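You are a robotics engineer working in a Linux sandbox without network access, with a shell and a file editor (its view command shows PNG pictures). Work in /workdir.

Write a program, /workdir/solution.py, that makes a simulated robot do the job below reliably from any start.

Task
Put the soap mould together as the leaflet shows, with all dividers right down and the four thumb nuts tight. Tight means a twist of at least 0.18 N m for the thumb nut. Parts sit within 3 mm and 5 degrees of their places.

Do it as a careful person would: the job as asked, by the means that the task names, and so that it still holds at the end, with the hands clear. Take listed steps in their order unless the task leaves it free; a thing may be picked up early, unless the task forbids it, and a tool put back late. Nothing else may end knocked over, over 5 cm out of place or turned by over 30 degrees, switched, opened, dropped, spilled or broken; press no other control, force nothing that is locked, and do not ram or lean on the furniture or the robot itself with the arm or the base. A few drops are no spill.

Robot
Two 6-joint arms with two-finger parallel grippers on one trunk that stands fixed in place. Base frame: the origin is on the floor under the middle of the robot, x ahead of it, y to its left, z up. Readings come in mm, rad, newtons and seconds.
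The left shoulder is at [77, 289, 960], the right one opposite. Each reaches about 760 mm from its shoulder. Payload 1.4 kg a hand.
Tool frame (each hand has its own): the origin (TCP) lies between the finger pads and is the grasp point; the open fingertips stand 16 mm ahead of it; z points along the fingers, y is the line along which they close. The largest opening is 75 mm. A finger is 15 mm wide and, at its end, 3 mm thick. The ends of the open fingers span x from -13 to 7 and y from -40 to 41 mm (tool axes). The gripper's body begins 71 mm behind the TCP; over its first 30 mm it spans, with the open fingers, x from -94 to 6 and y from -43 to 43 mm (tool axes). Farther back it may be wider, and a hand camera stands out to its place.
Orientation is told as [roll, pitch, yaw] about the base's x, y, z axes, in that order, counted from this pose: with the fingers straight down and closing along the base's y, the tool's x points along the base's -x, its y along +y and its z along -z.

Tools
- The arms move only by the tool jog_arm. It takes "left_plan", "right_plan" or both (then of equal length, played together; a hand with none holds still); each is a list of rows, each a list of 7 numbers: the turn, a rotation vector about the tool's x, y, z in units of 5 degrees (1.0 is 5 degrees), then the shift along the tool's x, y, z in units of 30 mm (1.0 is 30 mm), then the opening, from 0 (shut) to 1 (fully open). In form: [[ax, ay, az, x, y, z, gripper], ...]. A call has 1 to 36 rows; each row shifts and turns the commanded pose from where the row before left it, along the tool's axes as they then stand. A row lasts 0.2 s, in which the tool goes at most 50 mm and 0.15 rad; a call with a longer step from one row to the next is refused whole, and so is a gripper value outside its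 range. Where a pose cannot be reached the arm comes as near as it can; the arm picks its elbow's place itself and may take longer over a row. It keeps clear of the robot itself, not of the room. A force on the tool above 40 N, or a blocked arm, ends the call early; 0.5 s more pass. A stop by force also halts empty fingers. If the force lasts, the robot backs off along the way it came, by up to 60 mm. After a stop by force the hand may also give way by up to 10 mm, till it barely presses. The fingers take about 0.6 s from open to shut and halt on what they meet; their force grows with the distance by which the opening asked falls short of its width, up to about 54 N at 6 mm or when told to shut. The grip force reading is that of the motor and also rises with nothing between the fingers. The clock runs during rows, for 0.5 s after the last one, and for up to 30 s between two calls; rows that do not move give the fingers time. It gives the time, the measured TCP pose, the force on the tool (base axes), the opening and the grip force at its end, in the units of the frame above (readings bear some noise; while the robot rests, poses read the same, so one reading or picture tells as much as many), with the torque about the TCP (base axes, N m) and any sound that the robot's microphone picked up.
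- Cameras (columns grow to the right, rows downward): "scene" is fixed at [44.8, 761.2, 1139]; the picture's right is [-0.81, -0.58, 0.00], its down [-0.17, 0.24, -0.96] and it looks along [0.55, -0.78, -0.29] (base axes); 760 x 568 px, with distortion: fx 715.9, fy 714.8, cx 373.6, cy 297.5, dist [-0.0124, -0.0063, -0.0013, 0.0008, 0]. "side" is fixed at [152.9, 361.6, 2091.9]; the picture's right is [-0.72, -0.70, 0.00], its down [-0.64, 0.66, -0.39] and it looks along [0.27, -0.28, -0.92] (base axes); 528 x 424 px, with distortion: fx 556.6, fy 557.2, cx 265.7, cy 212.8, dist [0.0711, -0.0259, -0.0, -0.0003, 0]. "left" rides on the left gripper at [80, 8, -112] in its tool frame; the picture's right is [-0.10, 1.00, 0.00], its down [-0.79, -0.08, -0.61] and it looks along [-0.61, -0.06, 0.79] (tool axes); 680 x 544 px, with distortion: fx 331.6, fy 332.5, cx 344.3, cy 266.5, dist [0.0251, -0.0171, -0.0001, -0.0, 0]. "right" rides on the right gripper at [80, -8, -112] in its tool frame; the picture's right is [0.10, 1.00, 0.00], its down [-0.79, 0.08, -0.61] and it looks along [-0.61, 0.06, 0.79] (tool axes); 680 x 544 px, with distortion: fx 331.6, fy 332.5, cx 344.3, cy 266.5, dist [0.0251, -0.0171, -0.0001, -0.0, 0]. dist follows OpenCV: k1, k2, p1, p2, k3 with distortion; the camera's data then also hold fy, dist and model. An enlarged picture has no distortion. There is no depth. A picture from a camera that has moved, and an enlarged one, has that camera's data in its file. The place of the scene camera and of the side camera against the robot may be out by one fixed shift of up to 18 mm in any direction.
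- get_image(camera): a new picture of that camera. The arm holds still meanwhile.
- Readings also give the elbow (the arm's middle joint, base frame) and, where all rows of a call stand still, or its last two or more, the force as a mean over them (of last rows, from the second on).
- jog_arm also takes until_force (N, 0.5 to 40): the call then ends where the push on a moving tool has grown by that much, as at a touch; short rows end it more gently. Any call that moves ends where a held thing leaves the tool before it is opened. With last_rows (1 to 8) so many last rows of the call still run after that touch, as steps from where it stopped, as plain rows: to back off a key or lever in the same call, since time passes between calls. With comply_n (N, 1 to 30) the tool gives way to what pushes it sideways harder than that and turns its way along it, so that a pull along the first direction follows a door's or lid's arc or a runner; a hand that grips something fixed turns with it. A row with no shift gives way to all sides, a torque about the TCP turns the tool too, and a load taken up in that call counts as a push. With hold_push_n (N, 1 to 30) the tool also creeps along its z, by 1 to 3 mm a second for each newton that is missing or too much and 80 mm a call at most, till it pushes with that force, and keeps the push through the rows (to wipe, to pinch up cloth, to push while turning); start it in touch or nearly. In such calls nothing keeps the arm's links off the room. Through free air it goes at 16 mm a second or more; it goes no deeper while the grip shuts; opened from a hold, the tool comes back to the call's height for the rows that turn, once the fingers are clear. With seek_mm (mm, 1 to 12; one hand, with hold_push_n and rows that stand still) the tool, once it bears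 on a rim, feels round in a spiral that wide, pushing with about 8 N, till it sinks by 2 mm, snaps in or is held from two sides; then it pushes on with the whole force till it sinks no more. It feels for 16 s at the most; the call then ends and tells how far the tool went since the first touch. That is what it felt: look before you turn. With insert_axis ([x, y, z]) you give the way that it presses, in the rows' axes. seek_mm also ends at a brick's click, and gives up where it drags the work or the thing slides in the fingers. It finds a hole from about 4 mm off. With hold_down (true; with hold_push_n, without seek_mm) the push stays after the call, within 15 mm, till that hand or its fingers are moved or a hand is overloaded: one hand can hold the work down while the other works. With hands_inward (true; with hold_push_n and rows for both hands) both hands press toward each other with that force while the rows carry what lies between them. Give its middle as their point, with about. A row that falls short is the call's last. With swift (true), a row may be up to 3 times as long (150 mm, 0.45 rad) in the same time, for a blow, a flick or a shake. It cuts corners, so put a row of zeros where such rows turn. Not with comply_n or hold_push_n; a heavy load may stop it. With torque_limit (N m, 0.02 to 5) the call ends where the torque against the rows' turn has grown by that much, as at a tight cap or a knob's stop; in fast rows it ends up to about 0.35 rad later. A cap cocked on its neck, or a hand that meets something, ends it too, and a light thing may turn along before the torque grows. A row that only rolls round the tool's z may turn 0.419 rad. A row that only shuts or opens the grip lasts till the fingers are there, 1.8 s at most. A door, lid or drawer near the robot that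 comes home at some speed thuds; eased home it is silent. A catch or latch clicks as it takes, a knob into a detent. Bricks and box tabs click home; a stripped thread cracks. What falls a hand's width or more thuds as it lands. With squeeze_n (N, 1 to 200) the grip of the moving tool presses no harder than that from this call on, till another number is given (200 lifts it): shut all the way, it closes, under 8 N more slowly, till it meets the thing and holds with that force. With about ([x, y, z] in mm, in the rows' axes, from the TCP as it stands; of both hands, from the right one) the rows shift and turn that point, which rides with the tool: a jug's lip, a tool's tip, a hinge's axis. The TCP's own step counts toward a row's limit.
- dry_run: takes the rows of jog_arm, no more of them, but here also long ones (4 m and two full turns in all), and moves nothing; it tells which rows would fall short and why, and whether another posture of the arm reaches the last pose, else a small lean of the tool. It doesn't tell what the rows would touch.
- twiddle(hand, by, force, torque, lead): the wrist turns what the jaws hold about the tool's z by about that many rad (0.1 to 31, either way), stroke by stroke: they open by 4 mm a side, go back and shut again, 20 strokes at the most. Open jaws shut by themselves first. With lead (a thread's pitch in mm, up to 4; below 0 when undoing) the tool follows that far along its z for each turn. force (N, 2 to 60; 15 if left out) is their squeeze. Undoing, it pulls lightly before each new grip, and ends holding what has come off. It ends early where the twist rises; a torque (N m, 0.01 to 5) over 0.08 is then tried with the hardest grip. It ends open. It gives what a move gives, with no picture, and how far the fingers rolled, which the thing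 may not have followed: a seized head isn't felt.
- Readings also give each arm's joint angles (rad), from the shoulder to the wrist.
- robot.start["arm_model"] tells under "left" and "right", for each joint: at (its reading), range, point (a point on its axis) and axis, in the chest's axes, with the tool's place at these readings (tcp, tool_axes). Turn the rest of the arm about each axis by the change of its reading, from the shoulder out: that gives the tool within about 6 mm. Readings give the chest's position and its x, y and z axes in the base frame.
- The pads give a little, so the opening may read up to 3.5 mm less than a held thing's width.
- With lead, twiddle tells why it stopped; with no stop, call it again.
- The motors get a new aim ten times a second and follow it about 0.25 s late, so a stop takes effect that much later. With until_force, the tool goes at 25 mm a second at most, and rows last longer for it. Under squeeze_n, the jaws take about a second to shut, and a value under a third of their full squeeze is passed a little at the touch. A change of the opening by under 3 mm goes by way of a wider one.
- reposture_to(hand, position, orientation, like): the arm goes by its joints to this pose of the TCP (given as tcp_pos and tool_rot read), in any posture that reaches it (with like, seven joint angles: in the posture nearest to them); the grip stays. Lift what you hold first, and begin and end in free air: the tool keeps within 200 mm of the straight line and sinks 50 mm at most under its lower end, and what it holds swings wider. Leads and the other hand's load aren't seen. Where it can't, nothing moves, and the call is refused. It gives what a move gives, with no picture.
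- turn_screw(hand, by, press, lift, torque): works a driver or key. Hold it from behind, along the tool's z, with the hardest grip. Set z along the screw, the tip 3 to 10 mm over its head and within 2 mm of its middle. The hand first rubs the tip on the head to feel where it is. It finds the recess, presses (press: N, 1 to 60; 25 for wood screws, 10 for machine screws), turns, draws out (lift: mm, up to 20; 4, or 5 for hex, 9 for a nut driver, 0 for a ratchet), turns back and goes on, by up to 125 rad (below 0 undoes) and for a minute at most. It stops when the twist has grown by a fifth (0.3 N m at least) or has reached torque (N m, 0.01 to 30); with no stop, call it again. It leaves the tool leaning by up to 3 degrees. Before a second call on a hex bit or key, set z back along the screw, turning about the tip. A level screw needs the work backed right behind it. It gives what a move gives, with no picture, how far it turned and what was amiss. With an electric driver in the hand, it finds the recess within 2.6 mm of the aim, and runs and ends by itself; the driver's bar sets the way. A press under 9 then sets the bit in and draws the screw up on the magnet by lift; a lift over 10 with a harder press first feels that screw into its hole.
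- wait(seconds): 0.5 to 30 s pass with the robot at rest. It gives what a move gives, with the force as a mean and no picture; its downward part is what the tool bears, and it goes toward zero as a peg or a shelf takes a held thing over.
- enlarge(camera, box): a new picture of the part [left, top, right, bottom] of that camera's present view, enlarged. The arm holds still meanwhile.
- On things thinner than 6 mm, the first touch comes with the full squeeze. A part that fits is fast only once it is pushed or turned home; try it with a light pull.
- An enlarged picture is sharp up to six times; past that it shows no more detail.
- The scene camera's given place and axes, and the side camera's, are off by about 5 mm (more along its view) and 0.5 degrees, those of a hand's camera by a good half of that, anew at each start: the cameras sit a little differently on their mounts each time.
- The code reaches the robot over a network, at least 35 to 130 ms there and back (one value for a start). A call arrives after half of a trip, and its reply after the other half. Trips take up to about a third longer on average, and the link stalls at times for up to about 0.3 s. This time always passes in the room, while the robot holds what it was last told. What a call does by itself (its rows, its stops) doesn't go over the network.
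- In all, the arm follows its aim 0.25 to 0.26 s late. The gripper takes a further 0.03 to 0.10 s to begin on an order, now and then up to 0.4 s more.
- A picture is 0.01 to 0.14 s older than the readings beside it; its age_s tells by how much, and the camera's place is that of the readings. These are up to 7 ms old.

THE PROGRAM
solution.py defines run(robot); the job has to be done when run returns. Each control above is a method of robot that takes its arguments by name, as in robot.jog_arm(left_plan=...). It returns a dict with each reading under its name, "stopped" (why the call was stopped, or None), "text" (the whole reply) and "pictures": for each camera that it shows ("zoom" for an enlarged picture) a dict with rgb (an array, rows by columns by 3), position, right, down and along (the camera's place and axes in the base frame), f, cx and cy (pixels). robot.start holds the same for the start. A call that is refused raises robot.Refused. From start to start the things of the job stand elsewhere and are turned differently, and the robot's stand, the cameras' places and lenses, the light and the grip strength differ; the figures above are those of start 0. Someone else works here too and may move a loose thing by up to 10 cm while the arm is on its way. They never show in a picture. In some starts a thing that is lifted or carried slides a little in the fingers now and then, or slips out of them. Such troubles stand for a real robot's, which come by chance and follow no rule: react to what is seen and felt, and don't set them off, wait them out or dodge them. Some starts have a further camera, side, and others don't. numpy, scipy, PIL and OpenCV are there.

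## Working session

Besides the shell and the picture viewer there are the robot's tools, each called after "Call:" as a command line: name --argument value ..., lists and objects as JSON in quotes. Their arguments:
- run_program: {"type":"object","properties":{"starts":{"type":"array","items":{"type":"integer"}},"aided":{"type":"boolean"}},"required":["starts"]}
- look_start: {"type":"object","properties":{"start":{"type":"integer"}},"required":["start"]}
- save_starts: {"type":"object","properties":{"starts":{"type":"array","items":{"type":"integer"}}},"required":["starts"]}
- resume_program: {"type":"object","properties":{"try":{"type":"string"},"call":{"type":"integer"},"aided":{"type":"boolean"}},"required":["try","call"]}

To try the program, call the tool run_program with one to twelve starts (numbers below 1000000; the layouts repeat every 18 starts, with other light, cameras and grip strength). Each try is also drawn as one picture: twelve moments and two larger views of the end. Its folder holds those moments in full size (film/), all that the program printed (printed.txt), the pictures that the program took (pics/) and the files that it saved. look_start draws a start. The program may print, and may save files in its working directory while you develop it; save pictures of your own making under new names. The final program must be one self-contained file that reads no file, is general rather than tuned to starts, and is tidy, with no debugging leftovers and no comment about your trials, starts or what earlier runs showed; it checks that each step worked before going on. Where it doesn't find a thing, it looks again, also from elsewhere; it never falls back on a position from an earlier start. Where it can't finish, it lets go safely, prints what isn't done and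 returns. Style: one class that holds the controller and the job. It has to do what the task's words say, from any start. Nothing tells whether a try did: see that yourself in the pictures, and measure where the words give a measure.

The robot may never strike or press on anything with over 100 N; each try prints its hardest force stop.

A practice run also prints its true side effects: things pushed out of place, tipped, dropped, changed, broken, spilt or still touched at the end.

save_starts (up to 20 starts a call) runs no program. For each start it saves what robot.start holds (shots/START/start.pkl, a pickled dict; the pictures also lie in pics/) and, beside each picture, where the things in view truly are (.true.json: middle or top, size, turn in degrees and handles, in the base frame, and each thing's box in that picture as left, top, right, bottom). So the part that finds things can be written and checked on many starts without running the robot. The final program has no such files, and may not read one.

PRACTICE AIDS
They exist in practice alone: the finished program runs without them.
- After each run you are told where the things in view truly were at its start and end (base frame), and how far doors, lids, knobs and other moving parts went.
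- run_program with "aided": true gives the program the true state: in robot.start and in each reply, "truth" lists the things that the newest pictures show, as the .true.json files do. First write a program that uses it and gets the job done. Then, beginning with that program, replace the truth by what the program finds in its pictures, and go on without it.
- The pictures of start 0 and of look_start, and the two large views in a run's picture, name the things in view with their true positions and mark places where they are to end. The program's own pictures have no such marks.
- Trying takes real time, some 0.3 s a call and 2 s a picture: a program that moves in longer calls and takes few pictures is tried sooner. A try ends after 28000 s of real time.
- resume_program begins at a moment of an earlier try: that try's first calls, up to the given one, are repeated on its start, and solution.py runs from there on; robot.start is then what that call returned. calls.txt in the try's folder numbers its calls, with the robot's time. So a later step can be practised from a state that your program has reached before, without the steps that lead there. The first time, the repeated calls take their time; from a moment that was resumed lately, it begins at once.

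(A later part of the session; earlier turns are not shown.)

```bash
cd /workdir && grep -v '  go ' runs/018_start0/log.txt | cut -c1-220 | head -190
```

```text
5 7.0 look left ba 0.97/397
6 7.0 look right ba 0.96/407
8 12.9 look left bo 0.69/87 ba 0.97/211
9 12.9 look right ba 0.95/192
11 15.7 look left bo 0.41/37 ba 0.98/165
12 15.7 look right bo 0.72/40 ba 0.94/123
12 15.7 trials short divider 0.7605926 [ 452.5 -217.5] [0.93 0.85]
12 15.7 found short divider 0.93
12 15.7 trials short divider 0.6894276 [452.5 262.5] [0.91 0.84]
12 15.7 found short divider 0.91
12 15.7 trials long divider 0.5208529 [532.5 317.5] [0.78 0.69]
12 15.7 found long divider 0.78
12 15.7 trials side 0.5245584 [660. 320.] [0.62 0.83]
12 15.7 found side 0.83
12 15.7 flipped side 16.616824918562696
12 15.7 trials side 0.49290437 [595. 320.] [0.75 0.73]
12 15.7 found side 0.75
12 15.7 trials end 0.73154354 [ 580. -240.] [0.91 0.84]
12 15.7 found end 0.91
12 15.7 trials end 0.56547976 [ 720.  -292.5] [0.9 0.8]
12 15.7 found end 0.9
12 15.7 trials nut 0.9091728 [ 497.5 -230. ] [0.88 0.74]
12 15.7 found nut 0.88
12 15.7 trials nut 0.8819754 [ 525. -180.] [0.91 0.78]
12 15.7 found nut 0.91
12 15.7 trials nut 0.8571776 [ 570.  -447.5] [0.87 0.78]
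12 15.7 found nut 0.87
12 15.7 flipped nut 2.2389193811640102
12 15.7 flipped nut 2.4565987383783296
12 15.7 trials nut 0.84977925 [ 525. -395.] [0.85 0.75]
12 15.7 found nut 0.85
   board True [550.8  22.8 745.8] [ -0.    0.  -89.5] 0 
   base True [581.6  23.1 761.7] [ -0.    0.  -89.7] 0 
   end True [ 581.5 -241.9  765.5] [ -2.1  -0.1 101.8] 206.1 
   end True [ 716.5 -290.6  763. ] [ 2.4  3.  43.6] 167.8 
   side True [650.  318.4 765.5] [-0.5  0.1 90.2] 76.7 
   side True [590.1 318.1 766.2] [ 0.7  0.2 90.3] 67.9 
   long divider True [529.9 317.6 774.6] [ 0.7  0.1 90.4] 106.0 
   short divider True [ 453.5 -217.6  774.4] [ 0.2 -0.1 90.4] 70.6 
   short divider True [450.3 262.2 774.6] [ 0.  -0.  90.4] 67.9 
   nut True [ 497.2 -230.3  753.8] [0.7 3.1 0. ] 27.3 
   nut True [ 523.2 -182.2  753.6] [1.  2.5 0. ] 23.6 
   nut True [ 571.  -448.4  747.6] [4.8 3.1 0.2] 9.1 
   nut True [ 523.1 -394.4  753. ] [3.2 1.7 0. ] 15.0 
12 saved step
14 42.2 look left ba 0.96/285
16 47.7 look right ba 0.90/275
19 55.9 studs 5.5 5.5
24 63.7 look left ba 0.95/266 nu 0.65/35 nu 0.68/15
25 63.7 look right ba 0.89/261
25 saved step
25 63.7 plan end right True 0.4 0.0 [0. 0. 7.] 0.20943951023931956
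28 75.7 look right ba 0.96/84 en 0.68/31 SHAKEN end table
30 80.1 gripped 21.8 [ 3.8   1.21 -1.95  0.    0.    0.01]
31 saved step
34 93.0 look left en 0.71/162 ba 0.98/148
34 93.0 seen left [[6.5, 0.2, 84.3], [6.5, -0.1, 83.3]] [ 5.13  0.06  1.03  0.   -0.01 -0.  ]
35 93.0 look right en 0.91/103 ba 0.93/241
35 93.0 seen right [[6.5, -0.7, 83.9], [6.5, -2.0, 82.4]] [ 5.4   0.13  0.21  0.01 -0.01  0.01]
36 96.9 lowered 62.5 [[0.1, 0.8, 64.5], [0.1, 0.5, 64.4]]
37 96.9 look left en 0.75/175 ba 0.97/145
37 96.9 seen left [[0.1, 1.3, 64.5], [0.1, 0.9, 64.6]] [ 5.38  0.13  0.21  0.01 -0.01  0.01]
38 96.9 look right en 0.93/105 ba 0.92/226
38 96.9 seen right [[0.1, 0.7, 64.2], [0.1, 0.3, 64.3]] [ 5.41  0.17  0.2   0.02 -0.01  0.01]
39 101.1 lowered 43.5 [[-1.0, 1.7, 43.5], [-1.0, 1.6, 44.0]]
40 101.1 look left en 0.81/178 ba 0.98/145 SHAKEN end table
40 101.1 seen left [[-1.3, 1.2, 38.8], [-1.3, 1.2, 40.8]] [ 5.64  0.22 -3.67  0.01 -0.    0.  ]
41 105.0 lowered -5 [[-1.3, 0.7, -0.4], [-1.3, 0.1, 0.8]]
42 105.0 look left en 0.82/162 ba 0.98/74
42 105.0 seen left [[-1.2, 0.4, 0.4], [-1.2, 0.4, 1.2]] [ 5.65  0.13 -3.43  0.01 -0.    0.  ]
45 108.7 look right ba 0.97/243
45 108.7 released [[-1.1, -0.1, 0.1], [-1.1, -0.7, 0.3]] [-1.04 -0.44  0.19  0.    0.    0.  ]
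45 saved step
45 108.7 plan end right False 3.7 -0.10471975511965978 [-36.   0.   7.] 0.8377580409572782
48 119.2 look right ba 0.76/46
50 123.2 gripped 21.5 [ 4.39 -2.2  -0.7  -0.    0.    0.  ]
51 125.2 SETBACK the end has slipped
53 saved setback
55 132.9 look left ba 0.95/349 nu 0.75/34
56 132.9 look right ba 0.96/339
58 136.5 look left ba 0.97/362
59 136.5 look right ba 0.93/410
61 141.1 look left ba 0.97/113
62 141.1 look right ba 0.88/71
64 144.0 look left ba 0.97/160
65 144.0 look right ba 0.85/81
65 144.0 trials end 0.56844395 [ 725.  -292.5] [0.91 0.81]
65 144.0 found end 0.91
   board True [554.9  28.  745.7] [ -0.    0.1 -89.2] 0 
   base True [487.3  15.2 761.9] [ -0.1   0.1 -88.6] 0 
   end True [ 489.5 -106.3  781.6] [0.3 0.2 1.5] 206.1 DONE
   end True [ 723.2 -289.1  762.4] [ 2.   2.9 43. ] 165.7 
   side True [652.8 324.  765.9] [-0.4  0.  90.5] 76.7 
   side True [592.9 323.4 766.4] [ 0.6  0.  90.6] 67.9 
   long divider True [532.8 322.7 774.8] [ 0.7 -0.1 90.7] 106.0 
   short divider True [ 458.5 -212.8  774.2] [ 0.1 -0.1 90.6] 70.6 
   short divider True [453.4 267.  774.9] [ 0.1 -0.1 90.7] 67.9 
   nut True [ 502.3 -225.4  753.6] [0.2 2.8 0.3] 45.6 
   nut True [ 528.1 -177.1  753.4] [0.9 2.4 0.3] 43.5 
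   nut True [ 577.2 -443.2  747. ] [4.6 2.9 0.4] 20.8 
   nut True [ 528.9 -389.2  752.6] [3.4 1.5 0.3] 31.0 
65 saved step
65 144.0 plan end right False 3.7 -0.10471975511965978 [-36.   0.   7.] 0.8377580409572782
68 157.4 look right ba 0.83/36
70 161.4 gripped 21.5 [-0.6   1.26  2.25 -0.   -0.    0.  ]
71 saved step
76 177.1 look right ba 0.93/246 SHAKEN side table
76 saved step
76 177.1 plan end left True 0.3 0.0 [0. 0. 7.] -0.20943951023931956
79 189.7 look left ba 0.96/183 en 0.74/135
81 194.0 gripped 21.5 [-5.54  4.12 -5.19 -0.01 -0.    0.02]
82 saved step
85 207.5 look right en 0.92/177 ba 0.93/120
85 207.5 seen right [[5.0, 7.9, 79.1], [5.1, 11.2, 77.9]] [ 4.58  0.06 -4.78 -0.   -0.   -0.  ]
86 207.5 look left en 0.75/99 ba 0.99/234
86 207.5 seen left [[4.9, 7.9, 79.0], [4.9, 10.7, 77.7]] [ 4.55  0.1  -4.78 -0.   -0.    0.  ]
87 210.3 lowered 62.5 [[-2.6, 3.4, 64.9], [-2.6, 7.3, 65.6]]
88 210.3 look right en 0.91/181 ba 0.92/125
88 210.3 seen right [[-2.7, 3.4, 65.1], [-2.7, 8.0, 66.3]] [ 4.51  0.07 -4.76 -0.01 -0.   -0.  ]
89 210.3 look left en 0.76/99 ba 0.99/223
89 210.3 seen left [[-2.8, 3.5, 65.0], [-2.7, 7.7, 66.2]] [ 4.55  0.08 -4.8  -0.   -0.    0.  ]
90 214.3 lowered 43.5 [[-4.4, 5.8, 49.1], [-4.4, 7.7, 52.5]]
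91 214.3 look right en 0.94/182 ba 0.93/126
91 214.3 seen right [[-4.5, 5.6, 48.9], [-4.5, 7.4, 52.2]] [ 4.43  0.03 -4.98 -0.   -0.    0.  ]
91 saved caught
92 214.3 look left en 0.92/101 ba 0.98/213
92 214.3 seen left [[-4.4, 6.2, 48.8], [-4.4, 6.6, 52.0]] [ 4.46 -0.18 -5.05 -0.   -0.    0.01]
93 215.5 shove 0.3 0.2 [-0.4 -0.  -0.1]
94 216.3 shove 0.6 3.5 [-4.   1.4 -1.4]
95 217.1 shove 0.9 3.9 [-4.4  1.7 -1.7]
96 217.9 shove 1.2 4.2 [-4.6  1.9 -1.7]
97 218.7 shove 1.5 4.3 [-4.6  2.  -1.7]
98 219.5 shove 1.8 5.0 [-5.2  2.5 -1.7]
99 220.3 shove 2.1 5.0 [-5.   2.6 -1.5]
100 221.1 shove 2.4 6.2 [-5.6  3.5 -1.7]
101 221.9 shove 2.7 6.6 [-5.9  3.9 -1.8]
102 222.7 shove 3.0 7.0 [-6.2  4.2 -1.8]
103 223.5 shove 3.3 7.2 [-6.3  4.4 -1.9]
104 223.5 look right en 0.93/177 ba 0.92/128
104 223.5 seen right [[-0.2, 1.0, 48.7], [-0.2, 4.8, 49.1]] [ 3.51  0.24 -4.83 -0.01  0.   -0.  ]
104 saved caught
105 223.5 look left en 0.81/104 ba 0.98/209
105 223.5 seen left [[-1.2, 3.3, 48.8], [-1.2, 4.9, 49.7]] [ 3.55  0.01 -4.88  0.01  0.    0.01]
106 224.8 shove 0.3 -0.8 [ 0.4 -0.7  0. ]
107 225.5 shove 0.6 -0.8 [ 0.4 -0.7  0. ]
108 226.3 shove 0.9 -0.8 [ 0.5 -0.7 -0. ]
109 227.1 shove 1.2 -0.5 [ 0.4 -0.4 -0. ]
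110 227.9 shove 1.5 -0.0 [0.5 0.1 0.2]
111 228.7 shove 1.8 0.9 [0.3 1.  0.1]
112 229.5 shove 2.1 1.8 [ 0.3  1.9 -0. ]
113 230.3 shove 2.4 3.3 [-0.   3.5 -0.1]
114 231.1 shove 2.7 3.9 [-0.5  4.   0. ]
115 231.8 shove 3.0 5.0 [-1.3  4.8 -0.1]
116 231.8 look right en 0.95/176 ba 0.94/132
116 231.8 seen right [[1.2, -3.2, 49.1], [1.3, 1.6, 48.9]] [ 4.33  0.16 -4.93  0.01 -0.   -0.  ]
116 saved caught
117 231.8 look left en 0.92/100 ba 0.98/207
117 231.8 seen left [[1.4, -2.2, 49.1], [1.4, 0.8, 48.7]] [ 4.35 -0.07 -5.    0.   -0.    0.01]
118 233.2 shove 0.3 0.8 [ 0.  -1.9  0. ]
119 234.0 shove 0.6 1.0 [ 0.1 -2.3  0. ]
120 234.8 shove 0.9 1.2 [ 0.2 -2.3  0. ]
121 235.6 shove 1.2 1.3 [ 0.3 -2.5  0. ]
122 236.4 shove 1.5 1.5 [ 0.4 -2.7  0.1]
123 237.2 shove 1.8 1.6 [ 0.5 -2.8  0.1]
124 237.2 look right en 0.92/175 ba 0.95/134
124 237.2 seen right [[1.6, -0.8, 49.8], [1.6, 2.9, 49.0]] [ 4.65 -0.64 -4.63  0.   -0.01  0.01]
124 saved caught
125 237.2 look left en 0.93/100 ba 0.97/208 SHAKEN end table
125 237.2 seen left [[1.6, -2.8, 49.5], [1.6, 1.1, 48.7]] [ 4.67 -0.29 -4.69 -0.01 -0.01  0.01]
126 238.5 shove 0.3 -0.2 [-0.2 -0.   0.1]
127 239.3 shove 0.6 -0.0 [-0.1 -0.1  0. ]
128 240.1 shove 0.9 0.0 [-0.1 -0.3 -0. ]
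129 240.9 shove 1.2 0.0 [-0.1 -0.3 -0.1]
130 241.6 shove 1.5 0.2 [-0.  -0.4 -0. ]
131 242.4 shove 1.8 0.5 [ 0.2 -0.7 -0. ]
132 243.2 shove 2.1 0.5 [ 0.2 -0.8  0. ]
133 244.0 shove 2.4 1.0 [ 0.6 -1.2  0. ]
134 244.8 shove 2.7 1.2 [ 0.7 -1.4  0.1]
135 245.8 shove 3.0 4.5 [ 3.1 -3.9 -0.5]
136 245.8 look right en 0.94/178 ba 0.92/136
136 245.8 seen right [[-1.4, 0.3, 48.5], [-1.3, 6.1, 49.2]] [ 4.46 -0.56 -4.5  -0.01 -0.01 -0.  ]
137 247.9 lowered 62.5 [[-2.4, 7.8, 63.6], [-2.4, 10.1, 65.7]]
137 247.9 SETBACK the end does not go in
137 saved setback
140 250.7 look right en 0.92/168 ba 0.93/137
140 250.7 seen right [[-1.1, 6.4, 83.7], [-1.0, 10.3, 85.5]] [ 0.83  0.07  0.02  0.   -0.   -0.  ]
141 250.7 look left en 0.76/98 ba 0.98/232
141 250.7 seen left [[-1.1, 6.5, 83.6], [-1.0, 10.0, 85.4]] [ 0.3   0.59  0.19  0.   -0.   -0.  ]
142 254.2 lowered 62.5 [[-3.0, 7.9, 67.1], [-3.0, 10.0, 70.1]]
143 254.2 look right en 0.85/181 ba 0.88/135
```

View /workdir/runs/018_start0/film.png

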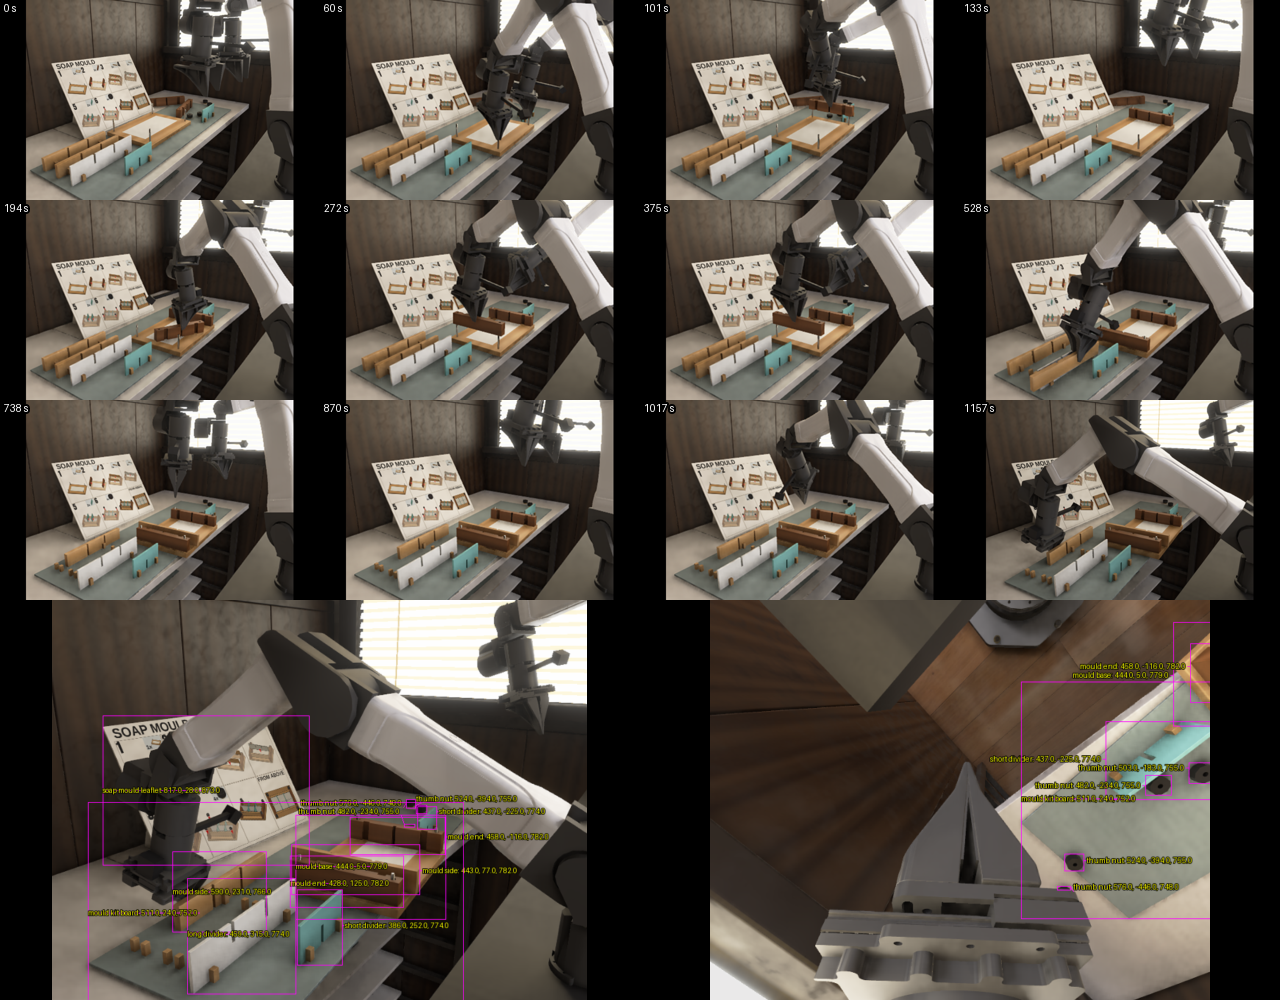

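```bash
cd /workdir && grep -n '  go \|lowered\|SETBACK\|gripped\|plan' runs/018_start0/log.txt | cut -c1-200 | head -120
```

```text
1:1 2.0   go l 6 [ 0  5 -7  6  2  1] [ -2 -45 -24   7  23 -66] [0.2 0.1 0.1]
2:1 2.0   go r 6 [-2 -1 -1  3 -1 -2] [ 16 -16 -61  16  23 -50] [-0.1 -0.9  0.7]
3:4 7.0   go l 10 [ 3  0 -3 -2  1  4] [ -37    5  101 -133  -28  198] [ 0.7 -1.5  1.2]
4:4 7.0   go r 10 [ 4  0  3 -6  3  4] [ -38    3  102 -134  -29  197] [ 0.3  1.3 -0.6]
7:7 12.9   go l 15 [  5   2 -10   8 -15   3] [-289   32 -138   96    0 -393] [ 1.1 -4.4  1.7]
8:7 12.9   go r 15 [ 4  2 -7  5 -2  0] [-288   33 -135   94    1 -393] [0.6 1.5 0.9]
11:10 15.7   go l 8 [ 0  5 -5  3  1  0] [-39 -35  70  99 -10  94] [0.3 0.3 0.1]
12:10 15.7   go r 8 [ 2  1  6  1 -2  7] [-40 -35  71  98  -6  93] [-0.9  1.5 -1.1]
54:13 42.2   go l 19 [-2 -8 11 -9 -1  1] [ 297  343 -255 -188    5 -133] [0.1 0.5 0.9]
56:15 47.7   go r 21 [-1  4 -8 -5  1  4] [ 358  349 -265 -229   12 -116] [3.  0.9 0.2]
58:17 50.8   go l 9 [-3  7 -6 -1  2 -2] [  1  36  12 -48  -1  -1] [ 1.5  1.2 -1.5]
59:18 53.2   go r 8 [-3 -1  1 -5  0 -4] [  1  26   9 -36   0   0] [ 1.5 -1.1  0.1]
61:20 59.7   go l 15 [ 4  1 -5 28 -8  1] [  58 -140  242 -101   10   57] [-5.9 -0.2  1. ]
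62:20 59.7   go r 15 [ 6  6  2 37 -7  1] [  44 -147  252 -103    8   43] [-10.9  -2.3  -3.2]
63:23 63.7   go l 4 [-1  0 -5  8 -1 -2] [  0 -13  -5  18   0   0] [-0.2  0.4  1. ]
64:23 63.7   go r 4 [-2  3 -6  7 -2  0] [  0 -13  -6  19   0   0] [ 0.4 -0.1  0.5]
68:25 63.7 plan end right True 0.4 0.0 [0. 0. 7.] 0.20943951023931956
69:26 69.2   go l 16 [ 1  4  2 -1  5  6] [-229 -240   35  193  -14  -94] [-0.1  0.3 -1.5]
70:27 75.7   go r 28 [ 2  1 14 -6 -4  2] [-168  325 -432  181  -96 -708] [-2.5  1.6 -4.4]
72:29 79.2   go r 11 [  1   7 -14   6  -3  -1] [  6  35  19 -47  -3   8] [1.1 1.3 0.1]
73:30 80.1 gripped 21.8 [ 3.8   1.21 -1.95  0.    0.    0.01]
74:31 82.1   go r 6 [ 0  2 -1  6 -1  0] [  0  -2 -32  34   0   0] [-1.3  0.3 -0.7]
76:32 88.3   go r 26 [ 0  4 -3 -1  2  4] [ 129  -68  207 -218  124  877] [ 0.7  0.4 -1.2]
77:33 93.0   go l 19 [  1   7 -20   7  -3   2] [ 289  292 -189 -294 -240 -226] [ 2.5 -2.3  3.2]
82:36 96.9   go r 10 [ 0  1  5 -5  2  1] [  0   5  19 -25   0   0] [-0.3 -0.5 -1.6]
83:36 96.9 lowered 62.5 [[0.1, 0.8, 64.5], [0.1, 0.5, 64.4]]
88:39 101.1   go r 13 [-2  0  0 -1  4 -2] [  0   9  21 -30   0   0] [ 0.9 -1.4  0.2]
89:39 101.1 lowered 43.5 [[-1.0, 1.7, 43.5], [-1.0, 1.6, 44.0]]
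92:41 105.0   go r 12 [  4   4  15 -26  -2   2] [  0  25  26 -50   0   0] [-0.2  2.1 -5.1]
93:41 105.0 lowered -5 [[-1.3, 0.7, -0.4], [-1.3, 0.1, 0.8]]
96:44 108.7   go r 6 [-3  2 -2  1  0  1] [  2 -21 -10  30   0   2] [ 0.7 -1.  -0.4]
100:45 108.7 plan end right False 3.7 -0.10471975511965978 [-36.   0.   7.] 0.8377580409572782
101:46 114.3   go l 19 [-1  6 -1  3  1  1] [-287 -288  182  297  242  230] [-0.4  0.3 -1.1]
102:47 119.2   go r 20 [ 6 -2 -2 -6 -7  1] [-219  184 -120 -205 -241 -433] [2.  4.4 2.7]
104:49 122.2   go r 10 [ 2 -4 -5  2  2  6] [ 15  61 -71   0   5  16] [1.5 0.8 3.8]
105:50 123.2 gripped 21.5 [ 4.39 -2.2  -0.7  -0.    0.    0.  ]
106:51 125.2   go r 6 [ 1 20 -9 25  0  1] [  0 -10 -16  26   0   0] [ -5.4   1.3 -11.7]
107:51 125.2 SETBACK the end has slipped
109:54 132.9   go l 15 [-3  7 -4 12  6 14] [ 304  111 -183   39   44  182] [-0.5  1.9 -1.1]
110:54 132.9   go r 26 [-3  0 12  1  0 -2] [ 305 -446  275  362  278  448] [-1.5 -2.2 -3.1]
113:57 136.5   go l 10 [-4 -5 17  0 10 19] [ -38    6  101 -131  -27  203] [-2.   3.9 -3.7]
114:57 136.5   go r 10 [ 3 -5  5 -5  3  0] [ -38    4  107 -135  -29  198] [-0.4  0.6  0.3]
117:60 141.1   go l 15 [-13 -16  18   5  -5   6] [-292   31 -129   97    5 -386] [-6.3  2.7  0.1]
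118:60 141.1   go r 15 [ 4 -3  4 -2 -2  0] [-288   30 -134   95    1 -395] [-0.2  1.8 -0. ]
121:63 144.0   go l 8 [-12 -13  18   6  10  12] [-45 -40  78  98  -7  95] [-6.5  1.9 -0.6]
122:63 144.0   go r 8 [ 2  4  9 -4  0  2] [-40 -37  74  96  -6  93] [-0.8  0.9 -2.8]
141:65 144.0 plan end right False 3.7 -0.10471975511965978 [-36.   0.   7.] 0.8377580409572782
142:66 151.8   go l 9 [ -7 -15  19   7   9  13] [  81  -92   80  -89    6 -161] [-7.   2.  -1.4]
143:67 157.4   go r 24 [ -1  -1  -4 -10  -6   2] [  66  411 -263 -458 -235 -452] [2.9 0.  3.1]
145:69 160.5   go r 10 [-2 -6  2  5  1 -6] [ 16  65 -86   9   4  16] [-0.3 -1.7  2.3]
146:70 161.4 gripped 21.5 [-0.6   1.26  2.25 -0.   -0.    0.  ]
147:71 163.4   go r 6 [ 1 -7  6  0  1  1] [  0 -10 -16  26   0   0] [-0.4  0.6  2. ]
149:72 171.6   go r 32 [ -2  -4   9 -17  -5   1] [ 437 -202  744 -651  132  248] [ 0.4 -0.   1.4]
150:73 174.1   go r 8 [ 3  8  1 -7 -2  0] [  0  26   9 -38  -1   0] [-1.6  1.1 -3.1]
151:75 177.1   go r 6 [-1 -1  6 11 -3 -6] [-11 -43  26  20  -8  -8] [-3.3 -2.3 -3.1]
154:76 177.1 plan end left True 0.3 0.0 [0. 0. 7.] -0.20943951023931956
155:77 183.9   go r 26 [-2 11 -7 -4 -4 -2] [-282 -132 -147  552  126   72] [ 3.  -0.3 -0.8]
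156:78 189.7   go l 25 [ -7 -10  34 -14   2  11] [ 315  450 -327  -22  -91 -646] [-2.9  6.  -3.9]
158:80 193.0   go l 11 [-8  4 15 -2  0 14] [  6  23  43 -63  -2  14] [-2.6  6.2 -5.2]
159:81 194.0 gripped 21.5 [-5.54  4.12 -5.19 -0.01 -0.    0.02]
160:82 196.0   go l 6 [ -1  -7  30 -14   0   0] [  0  -8 -21  29   0   0] [-3.3  2.9 -4.1]
162:83 202.4   go l 19 [ -8 -13  29 -13  10   1] [-108  -49   24  -48  134  858] [-1.2  6.  -1.4]
163:84 207.5   go r 21 [ -4   3   8 -10 -10  -4] [ 356  163  112 -665 -144  -37] [-0.4 -1.  -2.5]
168:87 210.3   go l 8 [ -8 -15  35 -15   5  15] [  0   3  14 -17   0   0] [-2.6  5.  -1.9]
169:87 210.3 lowered 62.5 [[-2.6, 3.4, 64.9], [-2.6, 7.3, 65.6]]
174:90 214.3   go l 14 [-9  2 25 -7  3 -1] [  0   8  21 -29   0   0] [-3.9  6.4 -7.1]
175:90 214.3 lowered 43.5 [[-4.4, 5.8, 49.1], [-4.4, 7.7, 52.5]]
235:137 247.9   go l 6 [-7 -4 18 -2  7 -2] [ 0 -2 -9 12  0  0] [-2.4  5.5 -2.7]
236:137 247.9 lowered 62.5 [[-2.4, 7.8, 63.6], [-2.4, 10.1, 65.7]]
237:137 247.9 SETBACK the end does not go in
239:138 249.3   go l 3 [-12  -4  17   2   3   6] [ -3  -4 -10  18   2   0] [-2.2  7.  -2.6]
240:139 250.7   go r 3 [  1   2   0  -7 -12  -2] [-1  0 -1 -1 -4 -1] [-0.9  2.1  0.5]
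245:142 254.2   go l 11 [-12  -1  19   2   6  -4] [  0   6  28 -33   0   0] [-3.   8.  -4.4]
246:142 254.2 lowered 62.5 [[-3.0, 7.9, 67.1], [-3.0, 10.0, 70.1]]
251:145 258.8   go l 15 [-10   6  21  -5   5  14] [  0  10  28 -37   0   0] [-3.4  6.4 -7.8]
252:145 258.8 lowered 43.5 [[-3.8, 5.0, 49.8], [-3.8, 9.1, 53.3]]
303:183 284.6   go l 6 [ -8 -13  34 -11   9  -1] [  0  -3 -11  13   0   0] [-3.4  7.1 -3.1]
304:183 284.6 lowered 62.5 [[-2.6, 6.9, 64.6], [-2.6, 9.2, 65.9]]
305:183 284.6 SETBACK the end does not go in
307:184 286.1   go l 3 [-8 -4 16  3  1  1] [-3 -6 -7 14  1  0] [-3.2  5.1 -2.4]
308:185 287.4   go r 3 [-1  7  3 -1 -9 -2] [-1  2  2 -1 -3  0] [-1.4  0.1 -4.2]
313:188 290.6   go l 10 [-5  2  6 12  6 11] [  0   5  21 -26   0   0] [-3.2  4.2 -2.2]
314:188 290.6 lowered 62.5 [[-3.8, 3.4, 64.3], [-3.7, 6.1, 67.2]]
319:191 294.5   go l 14 [-6  7 14 -8  3  2] [  0   8  22 -30   0   0] [-1.4  4.  -6.3]
320:191 294.5 lowered 43.5 [[-1.8, 3.4, 49.5], [-1.8, 5.4, 51.6]]
357:215 309.2   go l 6 [-2 -8 20 -3  9  1] [  0  -3 -10  13   0   0] [-3.2  3.6 -1.5]
358:215 309.2 lowered 62.5 [[-2.7, 4.1, 62.6], [-2.7, 6.0, 64.1]]
359:215 309.2 SETBACK the end does not go in
360:216 310.6   go l 3 [-4 -8 26 -4  0  2] [ 0 -1 -8 10  0  0] [-4.3  3.5 -3.3]
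362:217 312.0   go l 3 [ -2 -10  15 -11   0   1] [-2 -5  4  7  1  1] [-0.3  1.   0.7]
363:218 313.4   go r 3 [-3  2  2  0 -8  0] [ 0  1  0  0 -2  0] [-0.5 -0.4 -1.5]
368:221 316.4   go l 9 [-8 -2  8 -3  1  1] [  0   5  22 -27   0   0] [ 0.1  3.8 -1.2]
369:221 316.4 lowered 62.5 [[0.5, 3.3, 64.1], [0.5, 5.0, 64.4]]
374:224 320.1   go l 13 [ -9   1  25 -13   8  14] [  0   8  23 -31   0   0] [-2.   5.7 -6.6]
375:224 320.1 lowered 43.5 [[-2.5, 3.8, 49.8], [-2.4, 7.7, 51.9]]
441:277 357.8   go l 6 [-9 -7 22 -4  8  2] [  0  -2 -10  12   0   0] [-2.2  6.6 -2.2]
442:277 357.8 lowered 62.5 [[-2.9, 5.3, 63.1], [-2.9, 7.8, 65.0]]
443:277 357.8 SETBACK the end does not go in
444:278 359.1   go l 3 [-4 -3  6 12  0  3] [ 0 -1 -8  9  0  0] [-3.4  3.4 -0.3]
446:279 360.5   go l 3 [-6  0 -1  1 -1  1] [-2 -4  0 11  1  1] [0.8 2.3 0.1]
447:280 361.9   go r 3 [-3  2  2 -1 -4  0] [ 0  0 -2  1 -1  0] [ 0.3 -1.  -1.2]
452:283 365.1   go l 9 [-7  9 10  0  5 10] [  0   4  23 -27   0   0] [-2.   4.6 -6.5]
453:283 365.1 lowered 62.5 [[-2.7, 3.2, 68.8], [-2.6, 6.0, 72.3]]
458:286 369.6   go l 16 [ -9   4  17 -13  -1   1] [  0  10  28 -38   0   0] [-0.9  4.5 -6.1]
459:286 369.6 lowered 43.5 [[-0.9, 3.6, 49.0], [-0.9, 5.8, 50.5]]
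499:316 392.0   go l 13 [ -1  -2  25 -33 -11   5] [  0  30  35 -65   0   0] [-0.2 -1.6 -5. ]
500:316 392.0 lowered -5 [[0.2, -0.6, 0.8], [0.2, 1.3, 0.0]]
503:319 395.1   go l 6 [-5 -6 22 -2  0  1] [  2 -21  -8  29   0   2] [-4.4  3.9 -2.7]
507:320 395.1 plan side left True 4.8 -0.20943951023931956 [0. 0. 7.] -0.4188790204786391
508:321 402.5   go r 21 [ 2  0 -1  1  2  2] [-362 -158 -103  662  142   35] [-0.   0.1  0.2]
509:322 407.9   go l 21 [-14 -75 174 -75   6  -6] [-270  241 -233   49 -222  360] [-11.8   5.1  -6.5]
511:324 411.4   go l 11 [-17 -61  96 -58   4 -12] [  5  14  52 -64   2  12] [-1.2  9.3  6.2]
512:325 412.9 gripped 18.3 [12.02 -8.53 -8.35 -0.03  0.01 -0.  ]
513:325 412.9 SETBACK a pose is out of the reach of the left arm
515:326 414.2 SETBACK there is no free way for the left arm
517:328 423.1   go l 33 [   1   36 -114   99    3   -1] [ 470 -599  577 -109  324 -593] [ 0.3  0.  17.8]
518:328 423.1   go r 15 [-3  4 -2  0 -1 -3] [ 306  109 -179   39   43  180] [ 1.1 -0.6 -0.8]
521:331 427.1   go l 9 [ -8  19 -86  97  10  -2] [ -44   19   76 -121  -33  237] [ 1.9  4.2 14.1]
522:331 427.1   go r 10 [ -1   3   6 -11  -2   2] [ -38    5  102 -135  -29  197] [ 1.2  0.6 -2. ]
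525:334 431.9   go l 16 [ -8  31 -97  91  -7  -1] [-264   37 -157  126    4 -356] [-0.7  1.8 13.9]
```

```bash
cd /workdir && cat tools/drift.py; sed -n 1,12p runs/018_start0/calls.txt | cut -c1-300; ls runs/018_start0 | head -20; ls runs/018_start0/pics | head
```

```text
import pickle,sys
sys.path.insert(0,'/workdir/tools')
from core import *
W,H=1300,150
im=np.full((H*6,W,3),255,np.uint8)
F=sum((pickle.load(open(p+'/follows.pkl','rb')) for p in sys.argv[1:]),[])
N=max(f['n'] for f in F)+1
for j in range(6):
    for v in range(-40,41,10): cv2.line(im,(0,int(H*(j+.5)-v*1.7)),(W,int(H*(j+.5)-v*1.7)),(225,)*3 if v else (120,)*3)
    cv2.putText(im,'j%d'%(j+1),(2,H*j+20),0,.5,(0,0,0))
for f in F:
    last=f['path'][-1]-f['path'][len(f['path'])//2]
    for j in range(6):
        if abs(last[j])>.005:
            x=int((f['n']/N*.48+(.5 if f['side']<0 else .01))*W);y=int(H*(j+.5)-np.clip((f['aim']-f['q'])[j]*1e3,-43,43)*1.7)
            cv2.circle(im,(x,y),2,(0,0,255) if last[j]>0 else (255,0,0),-1)
cv2.line(im,(W//2-5,0),(W//2-5,6*H),(0,0,0))
cv2.imwrite('/workdir/v/drift.png',im)
1 2.0 s jog_arm
2 2.1 s enlarge
3 3.2 s enlarge
4 7.0 s jog_arm
5 7.1 s enlarge
6 7.2 s enlarge
7 12.9 s jog_arm
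8 13.0 s enlarge
9 13.2 s enlarge
10 15.7 s jog_arm
11 15.8 s enlarge
12 16.1 s enlarge
calls.txt
film
film.png
follows.pkl
log.txt
o0005_l.jpg
o0006_r.jpg
o0008_l.jpg
o0009_r.jpg
o0011_l.jpg
o0012_r.jpg
o0014_l.jpg
o0016_r.jpg
o0024_l.jpg
o0025_r.jpg
o0028_r.jpg
o0034_l.jpg
o0035_r.jpg
o0037_l.jpg
o0038_r.jpg
000_left.json
000_left.png
000_right.json
000_right.png
000_scene.json
000_scene.png
000_side.json
000_side.png
002_zoom.json
002_zoom.png
```

```bash
cd /workdir && grep -v 'trials\|found\|flipped\|^   [a-z]\|saved step' runs/018_start2/log.txt | cut -c1-200 | sed -n 15,200p
```

```text
13 43.6   go l 22 [ 0 -7 10  2  0  1] [ 329  354 -300  -85    5 -125] [-2.2  1.   0.7]
14 43.6 look left ba 0.88/250 si 0.72/146 nu 0.72/35 nu 0.23/19 SHAKEN end nut table
15 49.9   go r 21 [-1  3 -3  1 15  1] [ 325  373 -309 -113   -2 -115] [ 1.4 -2.5 -0.7]
16 49.9 look right ba 0.93/271 SHAKEN side table
17 53.2   go l 9 [ 2 -1  3  0  2  3] [ -1  16  52 -64  -2  -2] [-1.  -0.4 -0.3]
18 55.8   go r 9 [-2  0 -4 -3 -3  1] [  3  24  35 -57   3   2] [2.  0.5 0.8]
19 58.8 studs 5.4 5.4
20 62.6   go l 15 [ 7 -5  3 18 -3  4] [  47 -146  256 -109    0   47] [-5.4 -0.4  2.1]
20 62.6   go r 15 [10  8  4 41 -3 11] [  71 -150  262 -111    0   71] [-13.3  -2.3  -2. ]
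23 66.7   go l 4 [-3  7 -5 -2  1 -3] [  0  -9 -11  20   0   0] [ 1.8  0.5 -1.5]
23 66.7   go r 4 [-4  5 -5  2 -1  1] [  0 -10 -10  20   0   0] [ 1.2 -0.7 -0.5]
24 66.7 look left ba 0.91/224 nu 0.75/36
25 66.7 look right bo 0.66/23 ba 0.92/254
25 66.7 plan end right True 0.0 0.0 [ 0. -0. -7.] 0.0
26 72.4   go l 17 [1 1 4 0 3 7] [-299 -289   70  136   -6  -94] [-1.  -0.1 -1.2]
27 78.5   go r 20 [ 4  0 -1 -2  1  2] [-263  190 -287   94   -8  533] [ 0.6  1.6 -0.1]
28 78.5 look right  SHAKEN short divider nut nut nut table
29 82.0   go r 10 [  3   2 -11   7   1   0] [ -3  32   5 -33   2   1] [1.4 1.3 1.9]
30 83.0 gripped 21.6 [-0.76 -3.02  4.08  0.01  0.    0.  ]
31 85.0   go r 6 [-1 -6  8 -6  0  0] [  0 -10 -17  27   0   0] [ 0.  -0.6  1. ]
32 90.3   go r 16 [-3  8 -4  9 -1 -4] [ 230  -45   38   11    3 -481] [-1.2 -1.9 -2. ]
33 94.8   go l 18 [ 3 -2  0 -7 -3  3] [ 301  196  -75 -325 -189 -167] [-0.1 -2.2  1.8]
34 94.8 look left en 0.70/168 ba 0.96/148 SLID [0 0 5 0 0 0]
34 94.8 seen left [[2.2, 0.4, 92.3], [2.3, 2.8, 86.8]] [-1.26  0.11  5.52 -0.01 -0.02 -0.01]
35 94.8 look right en 0.78/79 ba 0.92/256 SHAKEN base table
35 94.8 seen right [[1.9, -3.2, 92.3], [2.0, -0.4, 86.6]] [-0.87 -0.04  5.35 -0.   -0.02 -0.01]
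36 99.4   go r 13 [-1 10 -4  3 -1 -1] [  0   8  33 -41   0   0] [-0.4 -0.5 -3. ]
36 99.4 lowered 62.5 [[0.3, 0.7, 67.6], [0.3, 0.6, 66.0]]
37 99.4 look left en 0.76/163 ba 0.97/145 SHAKEN base table
37 99.4 seen left [[1.0, 2.8, 68.2], [1.0, 3.6, 66.6]] [-0.84 -0.31  5.38 -0.01 -0.02 -0.01]
38 99.4 look right en 0.78/67 ba 0.89/238 SHAKEN base table
38 99.4 seen right [[1.0, -1.2, 68.2], [1.0, -0.9, 66.4]] [-0.87 -0.22  5.39 -0.01 -0.02 -0.01]
39 104.2   go r 14 [ -1  -2  28 -33   2   1] [  0   9  21 -30   0   0] [ 0.5 -0.9 -6.4]
39 104.2 lowered 43.5 [[-0.7, 1.2, 49.3], [-0.7, 0.7, 50.7]]
40 104.2 look left en 0.81/161 ba 0.97/143 SHAKEN base table
40 104.2 seen left [[-0.7, 4.5, 50.0], [-0.7, 4.2, 50.4]] [-0.8  -0.37  5.56 -0.01 -0.02 -0.01]
40 saved caught
41 104.2 look right en 0.73/77 ba 0.94/222 SHAKEN base table
41 104.2 seen right [[-0.8, 1.5, 50.0], [-0.8, 0.3, 50.3]] [-0.84 -0.13  5.54 -0.01 -0.02 -0.01]
42 106.0 shove 0.3 1.3 [ 0.3 -1.5 -0.5]
43 106.0 look left en 0.81/162 ba 0.97/142 SHAKEN base table
43 106.0 seen left [[-0.7, 4.5, 50.0], [-0.7, 3.1, 49.6]] [-1.11  0.14  5.63 -0.01 -0.02 -0.  ]
43 saved caught
44 106.0 look right en 0.74/78 ba 0.72/222
44 106.0 seen right [[-0.9, 4.1, 49.9], [-0.9, 2.8, 49.6]] [-1.05 -0.08  5.62 -0.   -0.02 -0.  ]
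45 108.0 shove 0.3 0.6 [ 0.1 -0.6 -0.1]
46 108.8 shove 0.6 0.8 [ 0.1 -0.8 -0.1]
47 109.7 shove 0.9 1.0 [ 0.3 -1.  -0.1]
48 110.5 shove 1.2 1.3 [ 0.  -1.3 -0.1]
49 111.3 shove 1.5 1.4 [ 0.  -1.4 -0.1]
50 112.1 shove 1.8 1.8 [ 0.2 -1.8 -0.2]
51 112.9 shove 2.1 2.1 [ 0.4 -2.1 -0.3]
52 113.7 shove 2.4 3.8 [-0.6 -4.1 -5.1]
53 113.7 look left en 0.81/161 ba 0.98/140
53 113.7 seen left [[-1.1, 1.4, 44.3], [-1.1, 0.0, 44.0]] [-0.84  0.58  5.17 -0.01 -0.03 -0.  ]
54 117.9   go r 13 [ -2  -1  26 -34   4   0] [  0  32  30 -62   0   0] [ 0.2 -1.4 -6.5]
54 117.9 lowered -5 [[-0.8, 1.4, 0.6], [-0.8, 1.4, 2.5]]
55 117.9 look left en 0.74/143 ba 0.96/71
55 117.9 seen left [[-1.1, 0.7, 0.7], [-1.1, 1.3, 3.5]] [-0.84  0.38  5.53 -0.   -0.03 -0.  ]
56 120.5   go r 6 [ -3  12  30 -51   5   0] [  0   6   4 -10   0   0] [  1.   -2.  -12.9]
56 120.5 lowered -12 [[-0.9, 1.0, -0.5], [-0.9, 1.0, 1.6]]
57 120.5 look left en 0.72/142 ba 0.96/71
57 120.5 seen left [[-0.7, 0.5, 0.5], [-0.7, 1.3, 1.3]] [-0.7   0.21  5.77 -0.   -0.03 -0.01]
59 124.3   go r 6 [ 3 -1  2 -2 -2  2] [  0 -11 -26  37   0   0] [-0.7  1.3 -0.3]
60 124.3 look right ba 0.91/222 si 0.59/128
60 124.3 released [[-0.7, 0.2, -0.0], [-0.7, 0.3, 0.6]] [-0.63  0.07  0.29  0.01  0.   -0.  ]
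60 124.3 plan end right True 1.3 0.0 [ 0. -0. -7.] 0.8377580409572782
61 130.0   go l 19 [-3 -1  6  0 -2 -3] [-333 -220   89  358  212  190] [-1.6  0.4 -1.4]
62 134.9   go r 20 [  5 -12  13 -18  -5   1] [-217  142   11 -419 -203 -361] [1.9 3.5 4.5]
63 134.9 look right si 0.40/131 SHAKEN board side table
64 138.1   go r 10 [ -2 -13  -3 -11   0  -3] [ 14  49 -48 -13   9   8] [ 5.5 -1.8  9.5]
65 139.1 gripped 21.6 [ 9.9   2.17  3.31 -0.01  0.02  0.01]
66 141.1   go r 6 [  0   5 -14  15   0  -1] [  0 -14 -10  24   0   0] [ 0.2 -0.1  0.4]
66 141.1 SETBACK there is no free way for the right arm
67 143.9   go r 9 [ 0 -4  6  0  0 -1] [  0 -22 -57  80   0   0] [-1.   0.   0.3]
67 saved setback
68 151.8   go r 32 [ 0  1 10 -6 22  2] [ 634   72  206 -246  650  735] [ 1.4 -3.6 -2. ]
69 156.1   go l 17 [  1  -1   3  -1 -11  -4] [   3   -3  244 -410 -395 -352] [-1.  -1.7  0.4]
70 156.1 look left en 0.63/98 ba 0.89/297
70 156.1 seen left [[0.0, 1.0, 88.2], [0.1, -1.0, 90.8]] [-3.36  0.03  6.23  0.01  0.03 -0.01]
71 156.1 look right en 0.79/67 ba 0.94/141 SHAKEN end table
71 156.1 seen right [[-0.0, 7.3, 91.8], [0.1, 2.4, 94.8]] [-4.5  -0.03  9.71  0.    0.03 -0.01]
72 161.5   go r 14 [ 0  6 -1  6  7  2] [  0  14  23 -37   0   0] [ 0.1 -2.  -2.8]
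72 161.5 lowered 62.5 [[0.4, -1.6, 65.8], [0.4, -2.6, 65.9]]
73 161.5 look left en 0.76/134 ba 0.97/182 SHAKEN end end table
73 161.5 seen left [[-3.5, -2.8, 63.5], [-3.5, -1.7, 62.8]] [-6.86  3.13  7.43  0.01  0.02 -0.  ]
74 161.5 look right en 0.98/73 ba 0.94/160 SHAKEN end table
74 161.5 seen right [[1.9, -2.2, 66.5], [1.9, 0.2, 65.3]] [-4.37  1.58 10.22  0.01  0.02 -0.02]
75 166.5   go r 14 [  2   5  17 -22   1   9] [  0  13  13 -26   0   0] [-1.4  0.5 -6.2]
75 166.5 lowered 43.5 [[-0.2, -0.8, 50.2], [-0.2, -1.7, 50.3]]
76 166.5 look left en 0.76/134 ba 0.95/133 en 0.66/92
76 166.5 seen left [[-4.3, -1.2, 48.3], [-4.3, -3.6, 48.2]] [-4.81  1.3   9.59  0.01  0.02 -0.  ]
76 saved caught
77 166.5 look right en 0.87/74 ba 0.92/159
77 166.5 seen right [[-4.2, -2.5, 48.6], [-4.2, -1.5, 48.3]] [-4.8   1.42  9.56  0.01  0.02 -0.02]
78 168.8 shove 0.3 0.2 [-0.3  0.2 -0.3]
79 169.6 shove 0.6 0.2 [-0.4  0.3 -0.2]
80 170.4 shove 0.9 0.2 [-0.5  0.4 -0.3]
81 171.3 shove 1.2 0.5 [-0.8  0.5 -0.2]
82 172.1 shove 1.5 0.6 [-0.9  0.5 -0.3]
83 172.9 shove 1.8 0.7 [-1.1  0.6 -0.4]
84 173.7 shove 2.1 0.8 [-1.2  0.7 -0.5]
85 174.5 shove 2.4 0.8 [-1.3  0.8 -0.4]
86 175.3 shove 2.7 0.9 [-1.5  0.9 -0.7]
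87 176.1 shove 3.0 1.0 [-1.5  0.9 -0.8]
88 176.9 shove 3.3 1.2 [-1.9  1.2 -0.8]
89 176.9 look left en 0.77/133 ba 0.97/133 SHAKEN end end table
89 176.9 seen left [[-4.3, -1.6, 48.5], [-4.3, -4.5, 48.5]] [-7.3   2.22 10.47  0.01  0.02 -0.01]
89 saved caught
90 176.9 look right en 0.95/72 ba 0.89/158 SHAKEN end base table
90 176.9 seen right [[-4.8, -2.6, 49.1], [-4.8, -1.7, 50.1]] [-3.93  1.7  11.43 -0.    0.03 -0.02]
91 179.2 shove 0.3 -0.3 [ 0.5 -0.2  0.3]
92 180.0 shove 0.6 -0.4 [ 0.5 -0.1  0.3]
93 180.8 shove 0.9 -0.3 [0.3 0.  0.3]
94 181.6 shove 1.2 -0.2 [0.3 0.1 0.3]
95 182.4 shove 1.5 -0.2 [0.2 0.1 0.2]
96 183.2 shove 1.8 -0.1 [0.1 0.1 0.2]
97 184.0 shove 2.1 -0.0 [-0.1  0.2  0.1]
98 184.8 shove 2.4 0.1 [-0.2  0.3  0.2]
99 185.7 shove 2.7 0.1 [-0.3  0.3  0.2]
100 186.4 shove 3.0 0.2 [-0.3  0.3  0.2]
101 187.3 shove 3.3 0.3 [-0.5  0.4  0.1]
102 187.3 look left en 0.74/133 ba 0.97/132 SHAKEN end base end table
102 187.3 seen left [[-4.3, -1.7, 48.5], [-4.3, -4.3, 48.4]] [-7.34  2.46 10.17  0.    0.02 -0.01]
102 saved caught
103 187.3 look right en 0.96/72 ba 0.91/159 SHAKEN end base table
103 187.3 seen right [[-4.2, -2.6, 49.4], [-4.2, -1.9, 50.6]] [-3.97  1.64 11.51 -0.    0.03 -0.02]
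104 189.8 shove 0.3 -0.4 [ 0.5 -0.1  0.3]
105 190.6 shove 0.6 -0.4 [ 0.5 -0.   0.3]
106 191.4 shove 0.9 -0.3 [ 0.4 -0.1  0.3]
107 192.2 shove 1.2 -0.3 [ 0.4 -0.1  0.3]
108 193.0 shove 1.5 -0.3 [ 0.3 -0.   0.3]
109 193.8 shove 1.8 -0.2 [ 0.3 -0.1  0.3]
110 194.6 shove 2.1 -0.2 [ 0.3 -0.1  0.3]
111 195.4 shove 2.4 -0.2 [ 0.2 -0.   0.2]
112 196.2 shove 2.7 -0.1 [ 0.2 -0.1  0.2]
113 197.0 shove 3.0 -0.0 [ 0.1 -0.   0.1]
114 197.9 shove 3.3 -0.0 [-0.   0.   0.1]
115 197.9 look left en 0.75/133 ba 0.96/131 SHAKEN end table
115 197.9 seen left [[-4.3, -1.7, 48.5], [-4.3, -4.3, 48.3]] [-7.17  2.25  9.85  0.01  0.02 -0.01]
115 saved caught
116 197.9 look right en 0.78/73 ba 0.93/162 SHAKEN base table
116 197.9 seen right [[-6.2, -2.7, 48.7], [-6.2, -1.4, 48.4]] [-7.17  1.87  9.82  0.    0.02 -0.02]
117 200.2 shove 0.3 -0.4 [ 0.5 -0.2  0.3]
118 201.1 shove 0.6 -0.4 [ 0.4 -0.   0.3]
119 201.9 shove 0.9 -0.4 [0.4 0.  0.3]
120 202.7 shove 1.2 -0.3 [ 0.4 -0.1  0.3]
121 203.5 shove 1.5 -0.2 [0.2 0.1 0.3]
122 204.3 shove 1.8 -0.1 [0.1 0.  0.1]
123 205.1 shove 2.1 -0.1 [0.  0.1 0.1]
124 206.1 shove 2.4 -0.0 [-0.1  0.2  0.1]
125 207.0 shove 2.7 0.2 [-0.3  0.4 -0.1]
126 207.8 shove 3.0 0.3 [-0.5  0.5 -0.1]
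127 208.6 shove 3.3 0.4 [-0.7  0.6 -0.1]
128 208.6 look left en 0.75/133 ba 0.95/132
128 208.6 seen left [[-4.3, -1.9, 48.6], [-4.3, -4.0, 48.2]] [-7.18  1.84  9.59  0.    0.02 -0.01]
129 211.8   go r 6 [ -3   2 -11   8  -1   2] [ 0 -5 -6 11  0  0] [1.9 0.4 2.1]
129 211.8 lowered 62.5 [[2.1, 0.5, 59.5], [2.1, -0.4, 59.3]]
129 211.8 SETBACK the end does not go in
130 213.7   go r 5 [ 2  0 -4  3  1  3] [  0 -12 -23  35   0   0] [-0.2  1.1  1.4]
130 saved setback
131 215.3   go r 3 [ 1 -6 -2 -1  0  2] [-1  3  2 -7  0  1] [0.4 1.6 4.3]
132 216.7   go l 3 [-1 -9  3 -4 -6  6] [-6  6 -6  7 -6 -9] [-0.3 -0.7  2.3]
133 216.7 look left en 0.72/116 ba 0.96/266 SLID [0 0 5 0 0 0]
133 216.7 seen left [[2.5, 0.7, 77.7], [2.6, -0.5, 76.1]] [ 0.62 -0.09 -1.73 -0.   -0.    0.  ]
134 216.7 look right en 0.97/72 ba 0.96/163 SHAKEN end table
134 216.7 seen right [[8.8, 0.4, 80.0], [8.8, -0.7, 81.3]] [ 3.23 -0.41  2.17 -0.    0.01 -0.01]
135 220.9   go r 9 [ 1 -4  4 -5 -2  2] [  0  10  13 -23   0   0] [-0.5  1.1  1.2]
135 220.9 lowered 62.5 [[0.2, 1.4, 60.8], [0.2, 1.8, 60.5]]
136 220.9 look left en 0.75/132 ba 0.97/174 SHAKEN end table
136 220.9 seen left [[-4.6, 1.3, 59.5], [-4.6, -0.2, 56.9]] [ 1.67 -1.5  -0.08 -0.    0.    0.01]
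137 220.9 look right en 0.77/66 ba 0.96/141
137 220.9 seen right [[-4.4, 0.0, 59.9], [-4.4, -0.5, 57.0]] [ 1.42 -1.8   0.37 -0.01 -0.    0.  ]
138 225.0   go r 10 [-3  5 -2  2  4  0] [  0   8   7 -15   0   0] [ 1.7 -2.  -1.8]
138 225.0 lowered 43.5 [[-0.3, -1.0, 45.4], [-0.3, -1.4, 45.2]]
139 225.0 look left en 0.75/128 ba 0.97/130
139 225.0 seen left [[-0.7, -1.0, 45.7], [-0.7, -0.4, 44.9]] [ 1.15 -1.59  0.43 -0.   -0.    0.  ]
140 229.6   go r 13 [ -4   7  10 -17  -7  -5] [  0  43  15 -58   0   0] [ 0.4 -1.6 -5.8]
140 229.6 lowered -5 [[0.1, -2.3, 1.1], [0.1, -1.8, 2.1]]
141 229.6 look left en 0.83/101 ba 0.93/75 SHAKEN end table
141 229.6 seen left [[-1.3, -2.9, -0.2], [-1.3, -1.7, 0.5]] [-0.14 -0.67 -0.96 -0.01 -0.01 -0.  ]
143 233.6   go r 6 [-5  4  2 15  0  2] [ 15 -29  19  20   8  16] [ 0.1 -5.5 -4.4]
144 233.6 look right bo 0.64/33 ba 0.93/169 si 0.72/25 SHAKEN board side long divider table
144 233.6 released [[-1.1, -1.4, -0.2], [-1.1, -0.7, 0.2]] [-1.1  -0.78 -0.03 -0.01  0.   -0.  ]
144 233.6 plan side left True 1.0 0.0 [0. 0. 7.] -0.4188790204786391
145 241.2   go r 29 [ 2  5  3 10 -1  3] [-555 -432  179  445 -311 -469] [-2.7  1.  -1.8]
```

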